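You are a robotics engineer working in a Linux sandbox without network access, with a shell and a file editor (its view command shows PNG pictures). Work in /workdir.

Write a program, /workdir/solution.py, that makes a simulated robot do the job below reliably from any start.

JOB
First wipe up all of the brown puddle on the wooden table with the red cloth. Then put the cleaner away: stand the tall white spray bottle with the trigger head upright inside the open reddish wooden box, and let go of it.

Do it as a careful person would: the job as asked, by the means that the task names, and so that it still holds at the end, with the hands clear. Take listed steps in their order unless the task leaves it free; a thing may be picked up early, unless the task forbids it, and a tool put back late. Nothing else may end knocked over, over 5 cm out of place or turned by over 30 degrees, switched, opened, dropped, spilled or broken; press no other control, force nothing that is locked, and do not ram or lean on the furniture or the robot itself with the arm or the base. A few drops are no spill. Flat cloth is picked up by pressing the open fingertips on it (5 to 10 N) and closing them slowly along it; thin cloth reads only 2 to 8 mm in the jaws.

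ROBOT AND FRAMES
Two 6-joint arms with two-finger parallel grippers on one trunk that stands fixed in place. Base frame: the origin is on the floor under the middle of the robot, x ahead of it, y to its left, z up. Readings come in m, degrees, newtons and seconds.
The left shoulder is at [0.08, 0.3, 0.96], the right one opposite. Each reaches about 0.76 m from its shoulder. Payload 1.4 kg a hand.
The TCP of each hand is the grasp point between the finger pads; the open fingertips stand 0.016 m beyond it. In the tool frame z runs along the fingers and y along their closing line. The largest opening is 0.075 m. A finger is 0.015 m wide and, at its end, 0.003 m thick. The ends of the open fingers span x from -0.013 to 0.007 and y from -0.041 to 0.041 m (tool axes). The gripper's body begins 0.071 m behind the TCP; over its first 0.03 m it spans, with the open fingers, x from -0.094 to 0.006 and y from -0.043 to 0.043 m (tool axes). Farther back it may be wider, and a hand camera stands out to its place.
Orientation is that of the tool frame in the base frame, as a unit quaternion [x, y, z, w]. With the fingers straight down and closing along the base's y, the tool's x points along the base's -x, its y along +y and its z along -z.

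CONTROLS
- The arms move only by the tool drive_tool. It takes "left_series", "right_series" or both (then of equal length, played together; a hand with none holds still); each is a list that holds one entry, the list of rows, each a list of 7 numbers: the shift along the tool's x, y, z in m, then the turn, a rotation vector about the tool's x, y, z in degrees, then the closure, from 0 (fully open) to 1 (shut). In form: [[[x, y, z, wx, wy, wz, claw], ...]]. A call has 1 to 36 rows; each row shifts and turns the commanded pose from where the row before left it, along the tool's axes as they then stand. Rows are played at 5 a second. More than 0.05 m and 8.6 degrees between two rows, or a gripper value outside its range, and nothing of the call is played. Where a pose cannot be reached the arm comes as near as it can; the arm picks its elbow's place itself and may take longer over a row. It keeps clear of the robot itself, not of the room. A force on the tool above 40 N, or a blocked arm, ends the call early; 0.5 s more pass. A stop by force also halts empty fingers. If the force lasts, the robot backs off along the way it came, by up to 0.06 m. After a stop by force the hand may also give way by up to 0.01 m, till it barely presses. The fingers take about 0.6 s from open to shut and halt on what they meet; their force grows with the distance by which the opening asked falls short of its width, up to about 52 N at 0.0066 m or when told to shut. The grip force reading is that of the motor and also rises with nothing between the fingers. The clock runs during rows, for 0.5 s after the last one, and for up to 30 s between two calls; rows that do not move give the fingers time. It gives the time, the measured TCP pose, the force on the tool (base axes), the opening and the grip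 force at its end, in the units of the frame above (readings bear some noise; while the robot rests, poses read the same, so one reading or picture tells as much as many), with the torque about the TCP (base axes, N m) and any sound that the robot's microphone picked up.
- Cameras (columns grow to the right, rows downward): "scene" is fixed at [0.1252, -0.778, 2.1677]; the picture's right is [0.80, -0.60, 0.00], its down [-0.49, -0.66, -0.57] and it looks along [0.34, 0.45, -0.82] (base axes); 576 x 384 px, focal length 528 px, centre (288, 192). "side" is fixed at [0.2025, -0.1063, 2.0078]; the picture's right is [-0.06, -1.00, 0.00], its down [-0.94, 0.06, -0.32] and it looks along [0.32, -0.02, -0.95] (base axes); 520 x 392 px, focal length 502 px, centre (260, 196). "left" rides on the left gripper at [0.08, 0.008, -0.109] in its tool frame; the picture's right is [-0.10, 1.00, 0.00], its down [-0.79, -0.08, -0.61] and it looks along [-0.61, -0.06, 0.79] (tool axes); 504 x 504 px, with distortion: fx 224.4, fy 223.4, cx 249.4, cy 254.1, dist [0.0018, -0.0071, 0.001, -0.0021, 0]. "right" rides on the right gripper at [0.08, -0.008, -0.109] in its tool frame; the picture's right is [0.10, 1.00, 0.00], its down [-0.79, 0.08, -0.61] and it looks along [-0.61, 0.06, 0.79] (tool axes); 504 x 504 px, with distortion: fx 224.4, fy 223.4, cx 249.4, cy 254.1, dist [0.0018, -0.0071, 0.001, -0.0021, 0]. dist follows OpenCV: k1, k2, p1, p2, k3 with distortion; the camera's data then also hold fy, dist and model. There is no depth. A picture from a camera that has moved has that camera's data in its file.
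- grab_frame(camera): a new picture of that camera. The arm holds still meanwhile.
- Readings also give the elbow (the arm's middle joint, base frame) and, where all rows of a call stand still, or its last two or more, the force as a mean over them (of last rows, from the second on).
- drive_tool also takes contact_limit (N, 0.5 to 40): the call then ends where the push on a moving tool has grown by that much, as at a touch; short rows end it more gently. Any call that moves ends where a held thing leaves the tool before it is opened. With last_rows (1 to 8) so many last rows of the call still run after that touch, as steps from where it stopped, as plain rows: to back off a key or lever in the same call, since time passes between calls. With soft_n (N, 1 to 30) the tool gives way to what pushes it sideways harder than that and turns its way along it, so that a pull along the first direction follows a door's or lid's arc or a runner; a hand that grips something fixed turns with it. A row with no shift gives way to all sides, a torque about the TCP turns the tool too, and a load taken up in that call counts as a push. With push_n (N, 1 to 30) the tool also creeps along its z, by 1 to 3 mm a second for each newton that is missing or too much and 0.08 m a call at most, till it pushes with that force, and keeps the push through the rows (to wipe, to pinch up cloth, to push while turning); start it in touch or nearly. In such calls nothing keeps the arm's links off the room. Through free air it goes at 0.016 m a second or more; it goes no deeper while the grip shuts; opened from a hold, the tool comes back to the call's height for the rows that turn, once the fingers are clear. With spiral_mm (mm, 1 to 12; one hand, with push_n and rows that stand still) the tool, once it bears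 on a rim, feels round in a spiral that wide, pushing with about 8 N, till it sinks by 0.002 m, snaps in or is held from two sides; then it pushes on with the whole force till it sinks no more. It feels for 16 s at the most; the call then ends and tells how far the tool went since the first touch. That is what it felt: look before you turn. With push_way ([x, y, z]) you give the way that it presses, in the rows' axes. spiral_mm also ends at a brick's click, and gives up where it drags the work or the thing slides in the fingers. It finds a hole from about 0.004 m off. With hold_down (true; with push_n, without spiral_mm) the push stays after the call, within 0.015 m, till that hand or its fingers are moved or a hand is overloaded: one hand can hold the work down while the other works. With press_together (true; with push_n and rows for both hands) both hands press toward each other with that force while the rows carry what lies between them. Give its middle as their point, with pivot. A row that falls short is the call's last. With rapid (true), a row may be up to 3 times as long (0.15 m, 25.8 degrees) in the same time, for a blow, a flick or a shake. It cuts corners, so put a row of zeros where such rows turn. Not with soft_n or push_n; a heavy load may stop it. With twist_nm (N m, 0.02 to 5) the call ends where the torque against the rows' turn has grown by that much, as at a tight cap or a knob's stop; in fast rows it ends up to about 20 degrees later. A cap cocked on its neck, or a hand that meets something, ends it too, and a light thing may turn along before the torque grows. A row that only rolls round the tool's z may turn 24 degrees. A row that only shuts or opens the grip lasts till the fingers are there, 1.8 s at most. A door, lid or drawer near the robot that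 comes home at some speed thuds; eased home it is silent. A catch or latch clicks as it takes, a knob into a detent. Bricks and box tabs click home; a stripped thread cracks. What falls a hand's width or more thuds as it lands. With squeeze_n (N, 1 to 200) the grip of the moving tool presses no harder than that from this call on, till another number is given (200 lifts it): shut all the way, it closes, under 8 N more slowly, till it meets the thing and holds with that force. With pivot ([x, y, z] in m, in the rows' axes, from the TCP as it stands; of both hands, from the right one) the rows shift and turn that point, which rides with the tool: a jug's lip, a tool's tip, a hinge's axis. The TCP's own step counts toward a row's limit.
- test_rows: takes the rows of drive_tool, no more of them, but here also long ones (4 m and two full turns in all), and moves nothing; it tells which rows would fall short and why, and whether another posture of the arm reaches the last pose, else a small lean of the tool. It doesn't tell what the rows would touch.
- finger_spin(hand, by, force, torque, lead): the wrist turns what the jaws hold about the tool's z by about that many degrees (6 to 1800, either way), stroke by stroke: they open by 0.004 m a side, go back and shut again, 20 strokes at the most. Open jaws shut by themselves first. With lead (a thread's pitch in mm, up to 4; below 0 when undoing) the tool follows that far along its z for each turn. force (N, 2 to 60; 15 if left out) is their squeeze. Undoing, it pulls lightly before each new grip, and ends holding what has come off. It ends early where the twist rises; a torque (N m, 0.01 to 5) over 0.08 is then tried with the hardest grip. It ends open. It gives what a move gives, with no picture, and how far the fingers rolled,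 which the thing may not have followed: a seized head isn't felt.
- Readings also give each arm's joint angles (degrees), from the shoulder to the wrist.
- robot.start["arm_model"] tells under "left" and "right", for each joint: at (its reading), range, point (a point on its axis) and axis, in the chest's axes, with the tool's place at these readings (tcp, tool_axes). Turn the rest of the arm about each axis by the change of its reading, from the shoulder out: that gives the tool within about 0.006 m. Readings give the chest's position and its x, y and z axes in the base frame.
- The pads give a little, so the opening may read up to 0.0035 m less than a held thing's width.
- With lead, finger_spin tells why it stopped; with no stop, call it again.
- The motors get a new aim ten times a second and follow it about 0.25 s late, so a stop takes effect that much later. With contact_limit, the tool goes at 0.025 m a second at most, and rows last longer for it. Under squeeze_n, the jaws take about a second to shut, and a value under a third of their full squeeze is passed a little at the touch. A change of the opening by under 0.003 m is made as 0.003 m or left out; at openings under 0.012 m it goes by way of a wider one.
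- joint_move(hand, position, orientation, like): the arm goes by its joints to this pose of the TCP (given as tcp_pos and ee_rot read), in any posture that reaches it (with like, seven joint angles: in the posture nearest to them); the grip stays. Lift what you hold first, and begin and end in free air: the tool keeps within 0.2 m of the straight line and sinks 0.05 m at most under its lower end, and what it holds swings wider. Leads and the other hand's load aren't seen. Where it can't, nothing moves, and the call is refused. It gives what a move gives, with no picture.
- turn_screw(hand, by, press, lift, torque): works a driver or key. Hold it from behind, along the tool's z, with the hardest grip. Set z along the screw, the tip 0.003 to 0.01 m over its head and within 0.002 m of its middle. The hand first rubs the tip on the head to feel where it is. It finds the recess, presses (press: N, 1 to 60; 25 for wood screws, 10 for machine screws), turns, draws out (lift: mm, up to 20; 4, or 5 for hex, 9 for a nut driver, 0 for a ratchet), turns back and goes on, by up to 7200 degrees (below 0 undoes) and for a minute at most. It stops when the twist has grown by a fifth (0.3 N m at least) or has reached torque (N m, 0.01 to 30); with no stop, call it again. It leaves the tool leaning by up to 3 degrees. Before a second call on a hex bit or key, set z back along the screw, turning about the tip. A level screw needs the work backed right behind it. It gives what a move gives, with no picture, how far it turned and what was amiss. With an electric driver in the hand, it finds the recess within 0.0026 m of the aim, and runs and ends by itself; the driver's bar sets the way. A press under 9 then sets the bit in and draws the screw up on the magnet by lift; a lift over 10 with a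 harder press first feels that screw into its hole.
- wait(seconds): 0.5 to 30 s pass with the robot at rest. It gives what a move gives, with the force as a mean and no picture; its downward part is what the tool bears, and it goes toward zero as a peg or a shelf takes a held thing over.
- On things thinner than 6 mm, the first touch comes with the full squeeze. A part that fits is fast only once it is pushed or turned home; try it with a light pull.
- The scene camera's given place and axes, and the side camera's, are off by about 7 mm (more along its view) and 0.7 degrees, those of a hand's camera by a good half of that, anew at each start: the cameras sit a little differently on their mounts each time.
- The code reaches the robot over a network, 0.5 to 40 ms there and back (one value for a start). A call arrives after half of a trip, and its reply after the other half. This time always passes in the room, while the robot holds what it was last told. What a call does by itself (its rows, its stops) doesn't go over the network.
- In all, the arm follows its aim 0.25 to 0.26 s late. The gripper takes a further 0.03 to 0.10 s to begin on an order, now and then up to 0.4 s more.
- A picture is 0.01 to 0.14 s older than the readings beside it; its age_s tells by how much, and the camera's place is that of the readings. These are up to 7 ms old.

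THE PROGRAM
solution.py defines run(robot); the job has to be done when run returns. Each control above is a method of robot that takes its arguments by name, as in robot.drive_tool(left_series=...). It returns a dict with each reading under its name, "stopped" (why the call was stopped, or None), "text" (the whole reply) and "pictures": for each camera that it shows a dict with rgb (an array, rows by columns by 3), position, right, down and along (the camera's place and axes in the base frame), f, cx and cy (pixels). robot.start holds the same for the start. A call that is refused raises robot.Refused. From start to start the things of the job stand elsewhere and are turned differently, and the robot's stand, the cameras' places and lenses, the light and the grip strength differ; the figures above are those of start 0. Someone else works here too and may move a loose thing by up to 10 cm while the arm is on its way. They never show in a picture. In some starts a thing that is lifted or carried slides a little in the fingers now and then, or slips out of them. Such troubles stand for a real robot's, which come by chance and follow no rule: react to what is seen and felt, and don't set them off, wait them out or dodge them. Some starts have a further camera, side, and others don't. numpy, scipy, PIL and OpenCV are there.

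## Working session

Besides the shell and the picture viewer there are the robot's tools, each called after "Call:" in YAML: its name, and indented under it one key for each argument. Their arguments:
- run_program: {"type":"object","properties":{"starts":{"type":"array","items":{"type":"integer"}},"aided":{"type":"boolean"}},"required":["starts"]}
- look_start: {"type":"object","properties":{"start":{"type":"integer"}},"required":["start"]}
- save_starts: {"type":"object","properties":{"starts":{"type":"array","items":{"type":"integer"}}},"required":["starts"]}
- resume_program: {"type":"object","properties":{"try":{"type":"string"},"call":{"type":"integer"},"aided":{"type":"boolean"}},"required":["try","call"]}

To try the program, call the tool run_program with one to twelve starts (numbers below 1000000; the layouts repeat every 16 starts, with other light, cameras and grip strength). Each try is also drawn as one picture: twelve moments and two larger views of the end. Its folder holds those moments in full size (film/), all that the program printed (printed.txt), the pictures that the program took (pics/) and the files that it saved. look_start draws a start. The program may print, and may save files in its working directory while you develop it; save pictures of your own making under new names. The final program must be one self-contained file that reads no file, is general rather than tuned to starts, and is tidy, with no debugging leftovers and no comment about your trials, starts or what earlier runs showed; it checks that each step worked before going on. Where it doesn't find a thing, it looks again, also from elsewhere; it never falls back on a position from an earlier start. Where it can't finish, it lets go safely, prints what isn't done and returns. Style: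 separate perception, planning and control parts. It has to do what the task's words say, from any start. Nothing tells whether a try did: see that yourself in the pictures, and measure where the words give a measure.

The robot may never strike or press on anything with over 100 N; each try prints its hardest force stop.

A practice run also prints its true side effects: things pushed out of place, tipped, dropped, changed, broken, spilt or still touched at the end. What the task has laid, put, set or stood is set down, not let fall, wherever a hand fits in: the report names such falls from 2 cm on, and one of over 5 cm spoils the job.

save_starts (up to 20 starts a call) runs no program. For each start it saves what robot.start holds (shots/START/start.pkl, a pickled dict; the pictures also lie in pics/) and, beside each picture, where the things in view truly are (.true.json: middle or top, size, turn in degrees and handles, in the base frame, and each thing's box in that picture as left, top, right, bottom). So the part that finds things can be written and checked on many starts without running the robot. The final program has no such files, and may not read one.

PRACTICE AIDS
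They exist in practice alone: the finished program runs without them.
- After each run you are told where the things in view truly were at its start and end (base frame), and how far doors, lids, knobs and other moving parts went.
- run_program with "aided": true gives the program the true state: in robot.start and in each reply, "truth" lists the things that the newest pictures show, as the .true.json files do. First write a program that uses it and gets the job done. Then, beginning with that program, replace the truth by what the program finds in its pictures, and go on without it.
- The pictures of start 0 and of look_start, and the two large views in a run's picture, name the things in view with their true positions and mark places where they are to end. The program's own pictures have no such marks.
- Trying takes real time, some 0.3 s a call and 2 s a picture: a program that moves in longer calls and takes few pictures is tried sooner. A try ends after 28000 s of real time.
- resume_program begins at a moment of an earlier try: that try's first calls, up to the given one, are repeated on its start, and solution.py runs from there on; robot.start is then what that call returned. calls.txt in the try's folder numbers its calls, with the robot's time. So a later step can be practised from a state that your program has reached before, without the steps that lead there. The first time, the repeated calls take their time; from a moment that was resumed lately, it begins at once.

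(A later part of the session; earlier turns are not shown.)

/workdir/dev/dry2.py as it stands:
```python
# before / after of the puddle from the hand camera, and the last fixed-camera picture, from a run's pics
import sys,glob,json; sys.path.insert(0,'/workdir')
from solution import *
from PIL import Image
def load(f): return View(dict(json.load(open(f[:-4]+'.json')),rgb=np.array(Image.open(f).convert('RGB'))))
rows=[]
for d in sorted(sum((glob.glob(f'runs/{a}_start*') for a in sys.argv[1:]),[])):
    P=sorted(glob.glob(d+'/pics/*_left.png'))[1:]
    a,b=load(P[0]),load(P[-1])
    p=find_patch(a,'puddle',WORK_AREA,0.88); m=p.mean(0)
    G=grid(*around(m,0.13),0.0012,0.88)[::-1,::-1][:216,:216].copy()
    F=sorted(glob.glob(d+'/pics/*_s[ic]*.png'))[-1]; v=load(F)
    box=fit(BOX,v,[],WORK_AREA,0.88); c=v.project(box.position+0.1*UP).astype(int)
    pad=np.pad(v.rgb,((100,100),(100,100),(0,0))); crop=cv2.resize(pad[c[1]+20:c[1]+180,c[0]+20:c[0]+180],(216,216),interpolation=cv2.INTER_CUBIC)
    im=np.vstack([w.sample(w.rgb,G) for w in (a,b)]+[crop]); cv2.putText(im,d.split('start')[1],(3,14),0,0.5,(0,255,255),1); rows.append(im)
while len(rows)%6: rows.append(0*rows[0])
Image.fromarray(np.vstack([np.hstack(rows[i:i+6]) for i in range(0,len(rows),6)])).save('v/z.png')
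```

```bash
cd /workdir; python dev/dry2.py 041; head -c 600 runs/041_start218/calls.txt; echo; sed -n 44,64p runs/041_start218/calls.txt | cut -c1-200
```

```text
1 1.2 s joint_move
2 2.4 s joint_move
3 3.1 s drive_tool
4 3.1 s grab_frame
5 6.8 s drive_tool
6 6.8 s grab_frame
7 10.3 s drive_tool
8 10.3 s grab_frame
9 13.6 s drive_tool
10 13.6 s grab_frame
11 15.1 s drive_tool
12 17.0 s drive_tool
13 24.9 s drive_tool
14 26.1 s drive_tool
15 27.4 s drive_tool
16 35.5 s drive_tool
17 43.2 s drive_tool
18 47.1 s drive_tool
19 48.7 s drive_tool
20 56.7 s drive_tool
21 64.4 s drive_tool
22 68.4 s drive_tool
23 69.9 s drive_tool
24 77.9 s drive_tool
25 85.6 s drive_tool
26 89.5 s drive_tool
27 92.6 s drive_tool
28 95.0 s drive_tool
29 96.6 s drive_tool
30 100
44 118.4 s grab_frame
45 120.0 s joint_move
46 120.7 s joint_move
47 121.4 s joint_move
48 122.1 s joint_move
49 122.9 s joint_move
50 123.6 s joint_move
51 124.3 s joint_move
52 125.0 s joint_move
53 125.7 s joint_move
54 126.5 s joint_move
55 127.7 s joint_move
56 129.7 s wait
57 132.2 s drive_tool
58 133.5 s drive_tool
59 136.7 s drive_tool
60 140.4 s drive_tool
61 143.4 s drive_tool
62 143.4 s grab_frame
63 145.2 s drive_tool
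64 148.1 s drive_tool
```

View /workdir/v/z.png

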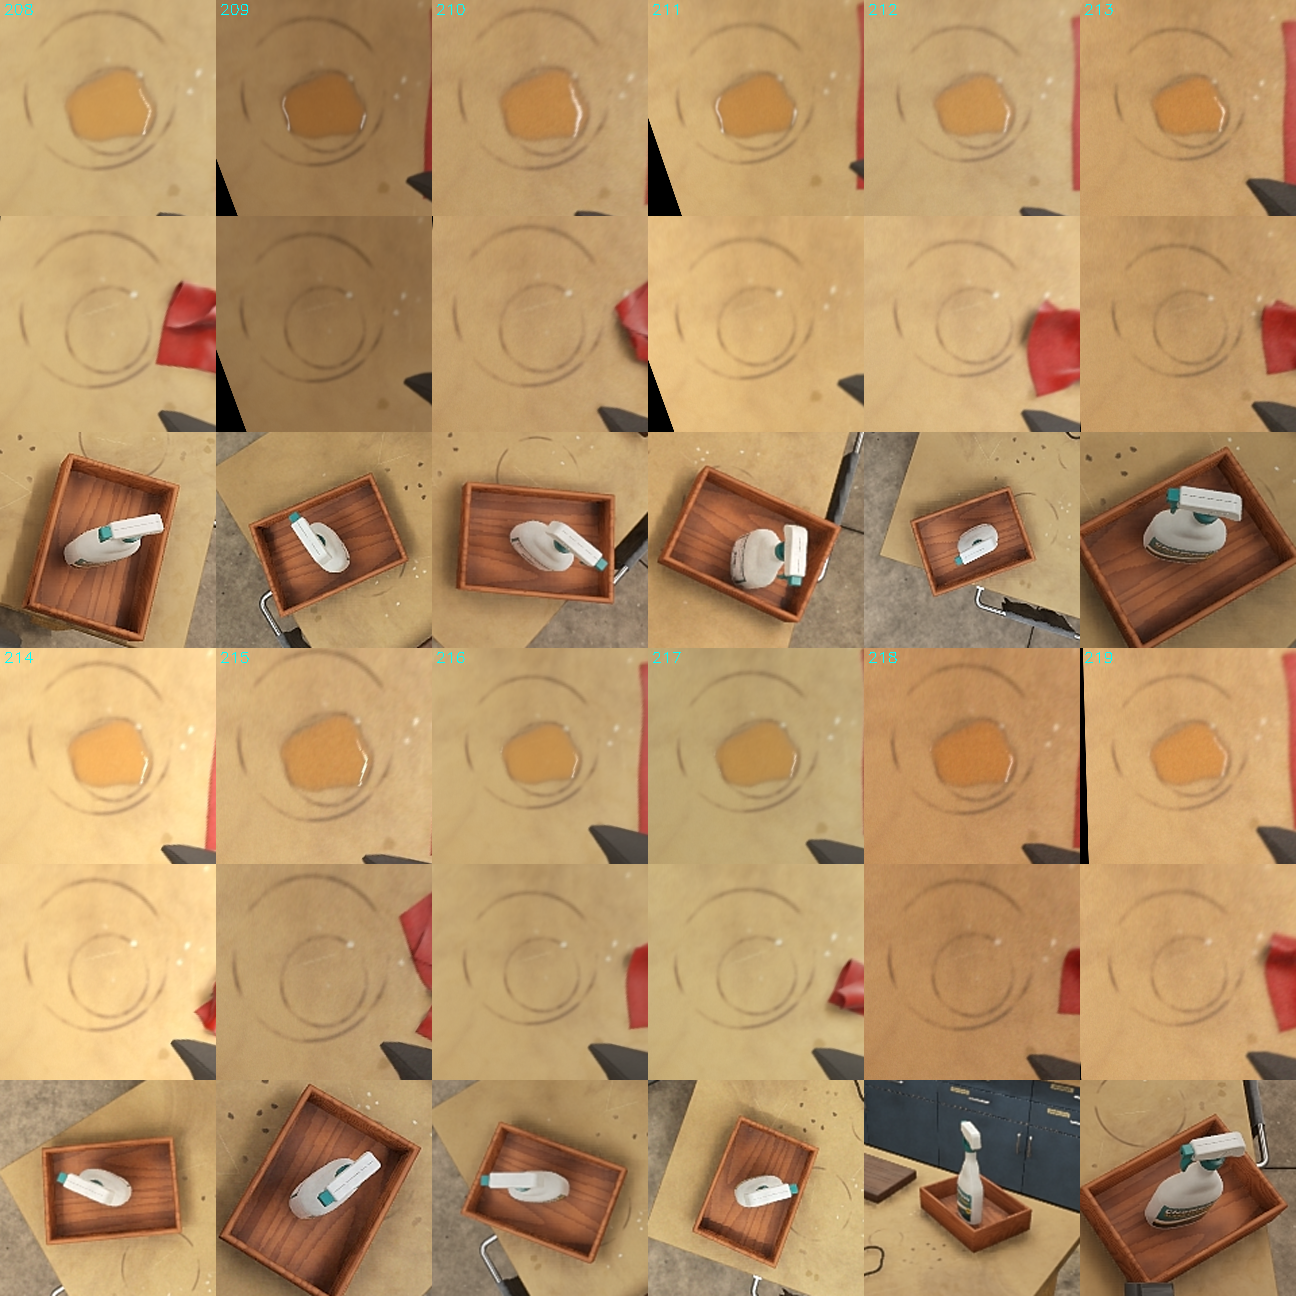

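Call:
run_program:
  starts: [220,221,222,223,320,321,322,323,324,328,331,333]

```text
start 220: the program ran to its end; ended at 164 s after 90 calls; force stops 0; side effects: none; picture: runs/042_start220/film.png
truly, at the start (base frame, m): solvent cloth middle [0.683, 0.058, 0.881], its own corners [[0.573, 0.129, 0.881], [0.574, -0.01, 0.881], [0.79, -0.008, 0.881], [0.789, 0.13, 0.881]], 100% lying open; spray bottle middle [0.648, -0.187, 1.015], turned 48.0 degrees; cherry box middle [0.689, -0.443, 0.915], turned 28.0 degrees; spray bottle trigger middle [0.624, -0.214, 1.105], turned to -0.0 degrees (shut 0.0, open 20.0)
truly, at the end (base frame, m): solvent cloth middle [0.643, 0.064, 0.888], its own corners [[0.573, 0.058, 0.881], [0.621, 0.031, 0.887], [0.717, 0.112, 0.881], [0.603, 0.141, 0.881]], 46% lying open; spray bottle middle [0.684, -0.429, 1.025], turned -41.0 degrees; cherry box middle [0.689, -0.443, 0.915], turned 28.0 degrees; spray bottle trigger middle [0.656, -0.405, 1.115], turned to -0.0 degrees (shut 0.0, open 20.0)
truly, parts that move: spray bottle trigger turns from 0 (shut) to 20 (open) degrees: -0 at the start, -0 to -0 on the way, -0 at the end; inflator pressure dial turns from 0 (shut) to 180 (open) degrees: 0 at the start, 0 to 0 on the way, 0 at the end; inflator switch turns from 0 (shut) to 50 (open) degrees: -0 at the start, -0 to -0 on the way, -0 at the end
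The job is done.

start 221: the program ran to its end; ended at 174 s after 85 calls; force stops 0; side effects: none; picture: runs/042_start221/film.png
truly, at the start (base frame, m): solvent cloth middle [0.683, 0.058, 0.881], its own corners [[0.573, 0.129, 0.881], [0.574, -0.01, 0.881], [0.79, -0.008, 0.881], [0.789, 0.13, 0.881]], 100% lying open; spray bottle middle [0.721, -0.207, 1.015], turned 172.0 degrees; cherry box middle [0.738, -0.47, 0.915], turned 4.0 degrees; spray bottle trigger middle [0.758, -0.212, 1.105], turned to -0.0 degrees (shut 0.0, open 20.0)
truly, at the end (base frame, m): solvent cloth middle [0.649, 0.093, 0.886], its own corners [[0.584, 0.066, 0.881], [0.623, 0.074, 0.881], [0.684, 0.168, 0.881], [0.64, 0.194, 0.881]], 46% lying open; spray bottle middle [0.73, -0.476, 1.025], turned 130.0 degrees; cherry box middle [0.738, -0.47, 0.915], turned 4.0 degrees
truly, parts that move: spray bottle trigger turns from 0 (shut) to 20 (open) degrees: -0 at the start, -0 to -0 on the way, -0 at the end; inflator pressure dial turns from 0 (shut) to 180 (open) degrees: 0 at the start, 0 to 0 on the way, 0 at the end; inflator switch turns from 0 (shut) to 50 (open) degrees: -0 at the start, -0 to -0 on the way, -0 at the end
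The job is done.

start 222: the program ran to its end; ended at 166 s after 89 calls; force stops 0; side effects: none; picture: runs/042_start222/film.png
truly, at the start (base frame, m): solvent cloth middle [0.683, 0.058, 0.881], its own corners [[0.573, 0.129, 0.881], [0.574, -0.01, 0.881], [0.79, -0.008, 0.881], [0.789, 0.13, 0.881]], 100% lying open; spray bottle middle [0.574, -0.104, 1.015], turned -17.0 degrees; cherry box middle [0.557, -0.463, 0.915], turned 4.0 degrees; spray bottle trigger middle [0.539, -0.093, 1.105], turned to -0.0 degrees (shut 0.0, open 20.0)
truly, at the end (base frame, m): solvent cloth middle [0.648, 0.092, 0.887], its own corners [[0.585, 0.072, 0.885], [0.617, 0.119, 0.881], [0.741, 0.111, 0.881], [0.625, 0.166, 0.881]], 44% lying open; spray bottle middle [0.55, -0.47, 1.025], turned -60.0 degrees; cherry box middle [0.557, -0.463, 0.915], turned 4.0 degrees; spray bottle trigger middle [0.532, -0.439, 1.115], turned to -0.0 degrees (shut 0.0, open 20.0)
truly, parts that move: spray bottle trigger turns from 0 (shut) to 20 (open) degrees: -0 at the start, -0 to -0 on the way, -0 at the end; inflator pressure dial turns from 0 (shut) to 180 (open) degrees: 0 at the start, 0 to 0 on the way, 0 at the end
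The job is done.

start 223: the program ran to its end; ended at 164 s after 85 calls; force stops 0; side effects: none; picture: runs/042_start223/film.png
truly, at the start (base frame, m): solvent cloth middle [0.683, 0.058, 0.881], its own corners [[0.573, 0.129, 0.881], [0.574, -0.01, 0.881], [0.79, -0.008, 0.881], [0.789, 0.13, 0.881]], 100% lying open; spray bottle middle [0.623, -0.262, 1.015], turned 76.0 degrees; cherry box middle [0.679, -0.51, 0.915], turned -101.0 degrees; spray bottle trigger middle [0.615, -0.298, 1.105], turned to -0.0 degrees (shut 0.0, open 20.0)
truly, at the end (base frame, m): solvent cloth middle [0.642, 0.084, 0.889], its own corners [[0.594, 0.065, 0.884], [0.606, 0.094, 0.885], [0.722, 0.137, 0.881], [0.598, 0.141, 0.881]], 40% lying open; spray bottle middle [0.683, -0.514, 1.025], turned 29.0 degrees; cherry box middle [0.679, -0.51, 0.915], turned -101.0 degrees; spray bottle trigger middle [0.651, -0.532, 1.115], turned to -0.0 degrees (shut 0.0, open 20.0)
truly, parts that move: spray bottle trigger turns from 0 (shut) to 20 (open) degrees: -0 at the start, -0 to -0 on the way, -0 at the end; inflator pressure dial turns from 0 (shut) to 180 (open) degrees: 0 at the start, 0 to 0 on the way, 0 at the end
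The job is done.

start 320: the program ran to its end; ended at 164 s after 89 calls; force stops 0; side effects: none; picture: runs/042_start320/film.png
truly, at the start (base frame, m): solvent cloth middle [0.683, 0.008, 0.881], its own corners [[0.573, 0.079, 0.881], [0.574, -0.06, 0.881], [0.79, -0.058, 0.881], [0.789, 0.08, 0.881]], 100% lying open; spray bottle middle [0.527, -0.082, 1.015], turned -26.0 degrees; cherry box middle [0.596, -0.454, 0.915], turned -89.0 degrees; spray bottle trigger middle [0.494, -0.066, 1.105], turned to -0.0 degrees (shut 0.0, open 20.0)
truly, at the end (base frame, m): solvent cloth middle [0.662, 0.051, 0.888], its own corners [[0.588, 0.052, 0.881], [0.623, 0.054, 0.899], [0.738, 0.099, 0.881], [0.649, 0.127, 0.881]], 38% lying open; spray bottle middle [0.59, -0.449, 1.025], turned -62.0 degrees; cherry box middle [0.596, -0.454, 0.915], turned -89.0 degrees; spray bottle trigger middle [0.573, -0.417, 1.115], turned to -0.0 degrees (shut 0.0, open 20.0)
truly, parts that move: spray bottle trigger turns from 0 (shut) to 20 (open) degrees: -0 at the start, -0 to -0 on the way, -0 at the end; inflator pressure dial turns from 0 (shut) to 180 (open) degrees: 0 at the start, 0 to 0 on the way, 0 at the end
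The job is done.

start 321: the program ran to its end; ended at 167 s after 86 calls; force stops 0; side effects: none; picture: runs/042_start321/film.png
truly, at the start (base frame, m): solvent cloth middle [0.683, 0.258, 0.881], its own corners [[0.573, 0.329, 0.881], [0.574, 0.19, 0.881], [0.79, 0.192, 0.881], [0.789, 0.33, 0.881]], 100% lying open; spray bottle middle [0.668, 0.03, 1.015], turned 25.0 degrees; cherry box middle [0.752, -0.25, 0.915], turned 168.0 degrees; spray bottle trigger middle [0.635, 0.014, 1.105], turned to -0.0 degrees (shut 0.0, open 20.0)
truly, at the end (base frame, m): solvent cloth middle [0.684, 0.218, 0.889], its own corners [[0.628, 0.251, 0.89], [0.641, 0.258, 0.881], [0.671, 0.188, 0.881], [0.776, 0.203, 0.881]], 34% lying open; spray bottle middle [0.76, -0.257, 1.025], turned 1.0 degrees; cherry box middle [0.752, -0.25, 0.915], turned 168.0 degrees; spray bottle trigger middle [0.723, -0.258, 1.115], turned to -0.0 degrees (shut 0.0, open 20.0)
truly, parts that move: spray bottle trigger turns from 0 (shut) to 20 (open) degrees: -0 at the start, -0 to -0 on the way, -0 at the end; inflator pressure dial turns from 0 (shut) to 180 (open) degrees: 0 at the start, 0 to 0 on the way, 0 at the end; inflator switch turns from 0 (shut) to 50 (open) degrees: -0 at the start, -0 to -0 on the way, -0 at the end
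The job is done.

start 322: the program ran to its end; ended at 166 s after 88 calls; force stops 0; side effects: none; picture: runs/042_start322/film.png
truly, at the start (base frame, m): solvent cloth middle [0.683, 0.008, 0.881], its own corners [[0.573, 0.079, 0.881], [0.574, -0.06, 0.881], [0.79, -0.058, 0.881], [0.789, 0.08, 0.881]], 100% lying open; spray bottle middle [0.559, -0.228, 1.015], turned 114.0 degrees; cherry box middle [0.712, -0.525, 0.915], turned 40.0 degrees; spray bottle trigger middle [0.574, -0.262, 1.105], turned to -0.0 degrees (shut 0.0, open 20.0)
truly, at the end (base frame, m): solvent cloth middle [0.643, 0.048, 0.892], its own corners [[0.567, 0.022, 0.881], [0.618, 0.066, 0.891], [0.651, 0.062, 0.881], [0.652, 0.138, 0.881]], 34% lying open; spray bottle middle [0.714, -0.535, 1.025], turned 95.0 degrees; cherry box middle [0.712, -0.525, 0.915], turned 40.0 degrees
truly, parts that move: spray bottle trigger turns from 0 (shut) to 20 (open) degrees: -0 at the start, -0 to -0 on the way, -0 at the end; inflator pressure dial turns from 0 (shut) to 180 (open) degrees: 0 at the start, 0 to 0 on the way, 0 at the end
The job is done.

start 323: the program ran to its end; ended at 158 s after 88 calls; force stops 0; side effects: none; picture: runs/042_start323/film.png
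truly, at the start (base frame, m): solvent cloth middle [0.683, 0.258, 0.881], its own corners [[0.573, 0.329, 0.881], [0.574, 0.19, 0.881], [0.79, 0.192, 0.881], [0.789, 0.33, 0.881]], 100% lying open; spray bottle middle [0.622, 0.054, 1.015], turned 44.0 degrees; cherry box middle [0.751, -0.255, 0.915], turned 172.0 degrees; spray bottle trigger middle [0.596, 0.029, 1.105], turned to -0.0 degrees (shut 0.0, open 20.0)
truly, at the end (base frame, m): solvent cloth middle [0.669, 0.248, 0.889], its own corners [[0.615, 0.311, 0.881], [0.625, 0.248, 0.881], [0.681, 0.272, 0.881], [0.693, 0.308, 0.905]], 39% lying open; spray bottle middle [0.736, -0.26, 1.025], turned 26.0 degrees; cherry box middle [0.751, -0.255, 0.915], turned 172.0 degrees; spray bottle trigger middle [0.703, -0.276, 1.115], turned to -0.0 degrees (shut 0.0, open 20.0)
truly, parts that move: spray bottle trigger turns from 0 (shut) to 20 (open) degrees: -0 at the start, -0 to -0 on the way, -0 at the end; inflator pressure dial turns from 0 (shut) to 180 (open) degrees: 0 at the start, 0 to 0 on the way, 0 at the end
The job is done.

start 324: the program ran to its end; ended at 163 s after 89 calls; force stops 0; side effects: none; picture: runs/042_start324/film.png
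truly, at the start (base frame, m): solvent cloth middle [0.683, 0.008, 0.881], its own corners [[0.573, 0.079, 0.881], [0.574, -0.06, 0.881], [0.79, -0.058, 0.881], [0.789, 0.08, 0.881]], 100% lying open; spray bottle middle [0.645, -0.165, 1.015], turned 74.0 degrees; cherry box middle [0.681, -0.532, 0.915], turned -54.0 degrees; spray bottle trigger middle [0.635, -0.201, 1.105], turned to -0.0 degrees (shut 0.0, open 20.0)
truly, at the end (base frame, m): solvent cloth middle [0.635, 0.046, 0.89], its own corners [[0.576, 0.018, 0.884], [0.607, 0.021, 0.886], [0.682, 0.05, 0.881], [0.623, 0.124, 0.889]], 34% lying open; spray bottle middle [0.685, -0.531, 1.025], turned 49.0 degrees; cherry box middle [0.681, -0.532, 0.915], turned -54.0 degrees; spray bottle trigger middle [0.662, -0.558, 1.115], turned to -0.0 degrees (shut 0.0, open 20.0)
truly, parts that move: spray bottle trigger turns from 0 (shut) to 20 (open) degrees: -0 at the start, -0 to -0 on the way, -0 at the end; inflator pressure dial turns from 0 (shut) to 180 (open) degrees: 0 at the start, 0 to 0 on the way, 0 at the end
The job is done.

start 328: the program ran to its end; ended at 168 s after 89 calls; force stops 0; side effects: none; picture: runs/042_start328/film.png
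truly, at the start (base frame, m): solvent cloth middle [0.683, 0.058, 0.881], its own corners [[0.573, 0.129, 0.881], [0.574, -0.01, 0.881], [0.79, -0.008, 0.881], [0.789, 0.13, 0.881]], 100% lying open; spray bottle middle [0.757, -0.224, 1.015], turned 136.0 degrees; cherry box middle [0.747, -0.459, 0.915], turned 127.0 degrees; spray bottle trigger middle [0.783, -0.249, 1.105], turned to -0.0 degrees (shut 0.0, open 20.0)
truly, at the end (base frame, m): solvent cloth middle [0.631, 0.075, 0.889], its own corners [[0.566, 0.075, 0.881], [0.624, 0.054, 0.881], [0.645, 0.163, 0.883], [0.634, 0.153, 0.881]], 30% lying open; spray bottle middle [0.739, -0.463, 1.025], turned 62.0 degrees; cherry box middle [0.747, -0.459, 0.915], turned 127.0 degrees
truly, parts that move: spray bottle trigger turns from 0 (shut) to 20 (open) degrees: -0 at the start, -0 to -0 on the way, -0 at the end; inflator pressure dial turns from 0 (shut) to 180 (open) degrees: 0 at the start, 0 to 0 on the way, 0 at the end
The job is done.

start 331: the program ran to its end; ended at 176 s after 88 calls; force stops 0; side effects: none; picture: runs/042_start331/film.png
truly, at the start (base frame, m): solvent cloth middle [0.683, 0.058, 0.881], its own corners [[0.573, 0.129, 0.881], [0.574, -0.01, 0.881], [0.79, -0.008, 0.881], [0.789, 0.13, 0.881]], 100% lying open; spray bottle middle [0.636, -0.116, 1.015], turned -51.0 degrees; cherry box middle [0.609, -0.44, 0.915], turned 29.0 degrees; spray bottle trigger middle [0.613, -0.088, 1.105], turned to -0.0 degrees (shut 0.0, open 20.0)
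truly, at the end (base frame, m): solvent cloth middle [0.648, 0.078, 0.888], its own corners [[0.572, 0.044, 0.881], [0.629, 0.048, 0.881], [0.726, 0.102, 0.881], [0.631, 0.169, 0.882]], 46% lying open; spray bottle middle [0.615, -0.44, 1.025], turned -80.0 degrees; cherry box middle [0.609, -0.44, 0.915], turned 29.0 degrees; spray bottle trigger middle [0.609, -0.404, 1.115], turned to -0.0 degrees (shut 0.0, open 20.0)
truly, parts that move: spray bottle trigger turns from 0 (shut) to 20 (open) degrees: -0 at the start, -0 to -0 on the way, -0 at the end; inflator pressure dial turns from 0 (shut) to 180 (open) degrees: 0 at the start, 0 to 0 on the way, 0 at the end; inflator switch turns from 0 (shut) to 50 (open) degrees: -0 at the start, -0 to -0 on the way, -0 at the end
The job is done.

start 333: the program ran to its end; ended at 171 s after 86 calls; force stops 0; side effects: none; picture: runs/042_start333/film.png
truly, at the start (base frame, m): solvent cloth middle [0.683, 0.058, 0.881], its own corners [[0.573, 0.129, 0.881], [0.574, -0.01, 0.881], [0.79, -0.008, 0.881], [0.789, 0.13, 0.881]], 100% lying open; spray bottle middle [0.721, -0.207, 1.015], turned 172.0 degrees; cherry box middle [0.738, -0.47, 0.915], turned 4.0 degrees; spray bottle trigger middle [0.758, -0.212, 1.105], turned to -0.0 degrees (shut 0.0, open 20.0)
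truly, at the end (base frame, m): solvent cloth middle [0.646, 0.097, 0.887], its own corners [[0.585, 0.09, 0.881], [0.615, 0.085, 0.885], [0.654, 0.17, 0.881], [0.673, 0.144, 0.884]], 37% lying open; spray bottle middle [0.737, -0.468, 1.025], turned 147.0 degrees; cherry box middle [0.738, -0.47, 0.915], turned 4.0 degrees
truly, parts that move: spray bottle trigger turns from 0 (shut) to 20 (open) degrees: -0 at the start, -0 to -0 on the way, -0 at the end; inflator pressure dial turns from 0 (shut) to 180 (open) degrees: 0 at the start, 0 to 0 on the way, 0 at the end
The job is done.
```

```bash
cd /workdir; md5sum solution.py runs/042_start333/solution.py runs/041_start208/solution.py; python dev/dry2.py 042; grep -H Setback runs/039_*/printed.txt runs/04[12]_*/printed.txt; cat runs/04[12]_*/printed.txt | grep -c "The job is done"
```

```text
bd2c9e34226d870d6fd5d9e96c5d999d  solution.py
bd2c9e34226d870d6fd5d9e96c5d999d  runs/042_start333/solution.py
bd2c9e34226d870d6fd5d9e96c5d999d  runs/041_start208/solution.py
runs/039_start103/printed.txt:Setback in standing the bottle in the box: the bottle's neck isn't firmly in the fingers.
runs/041_start218/printed.txt:Setback in standing the bottle in the box: the bottle's neck isn't firmly in the fingers.
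24
```

View /workdir/v/z.png

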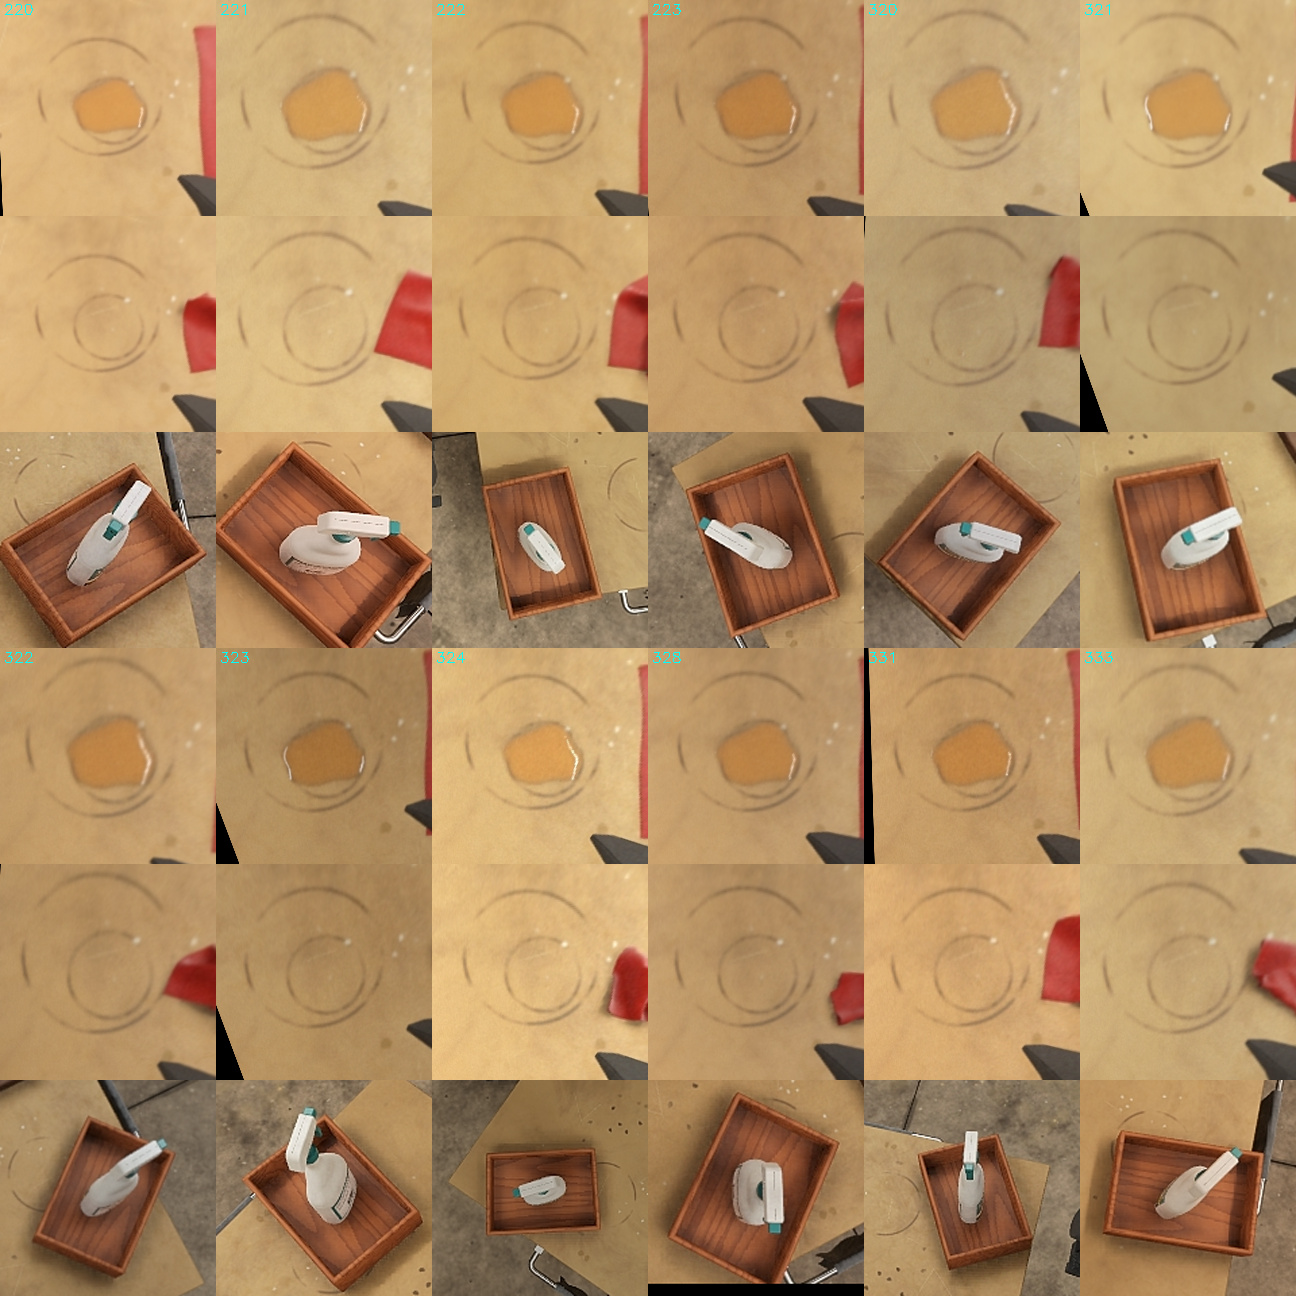

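View /workdir/runs/041_start218/film.png

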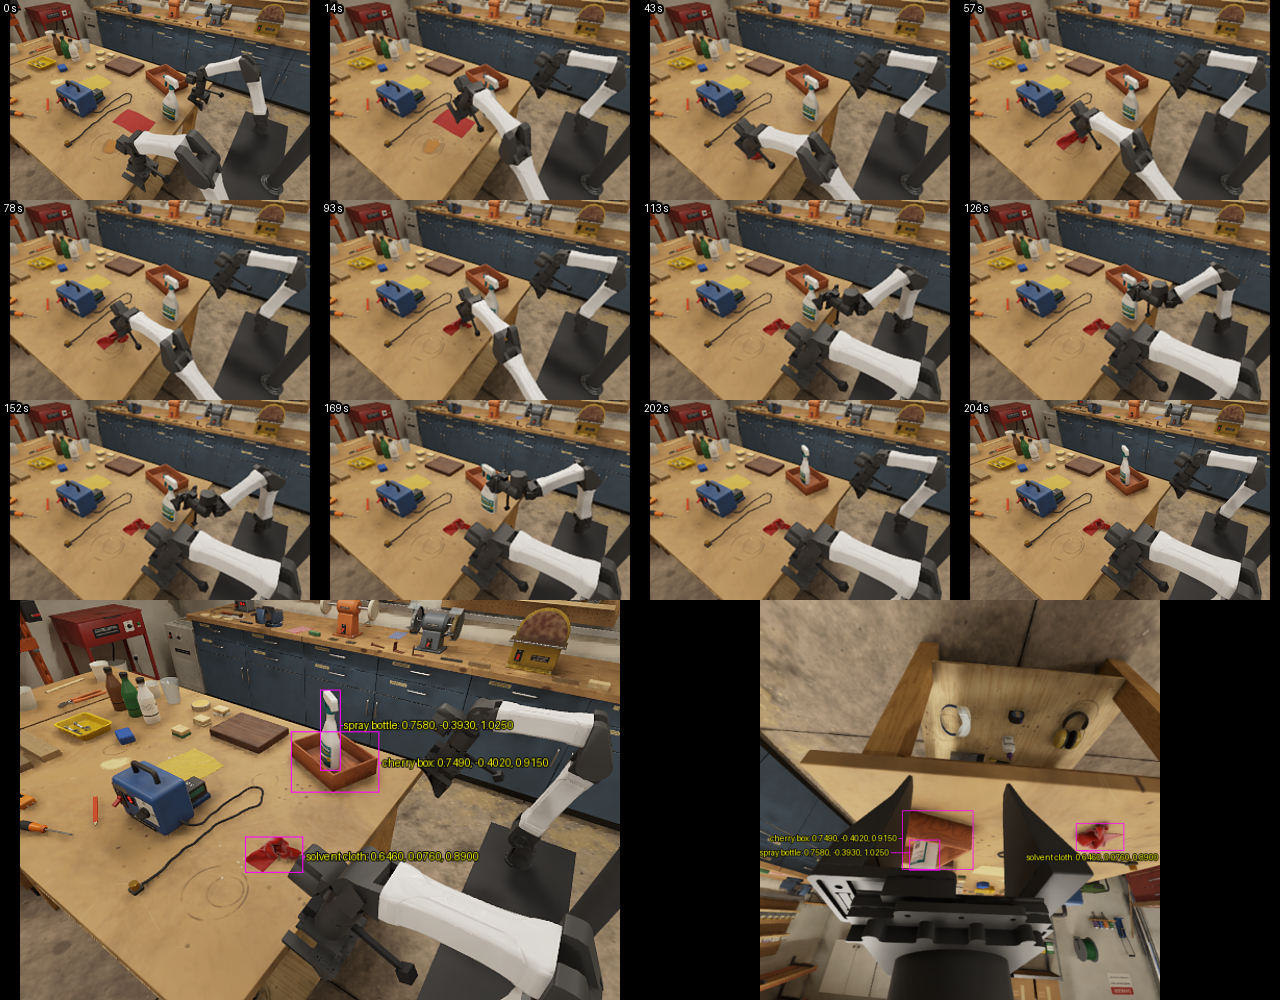

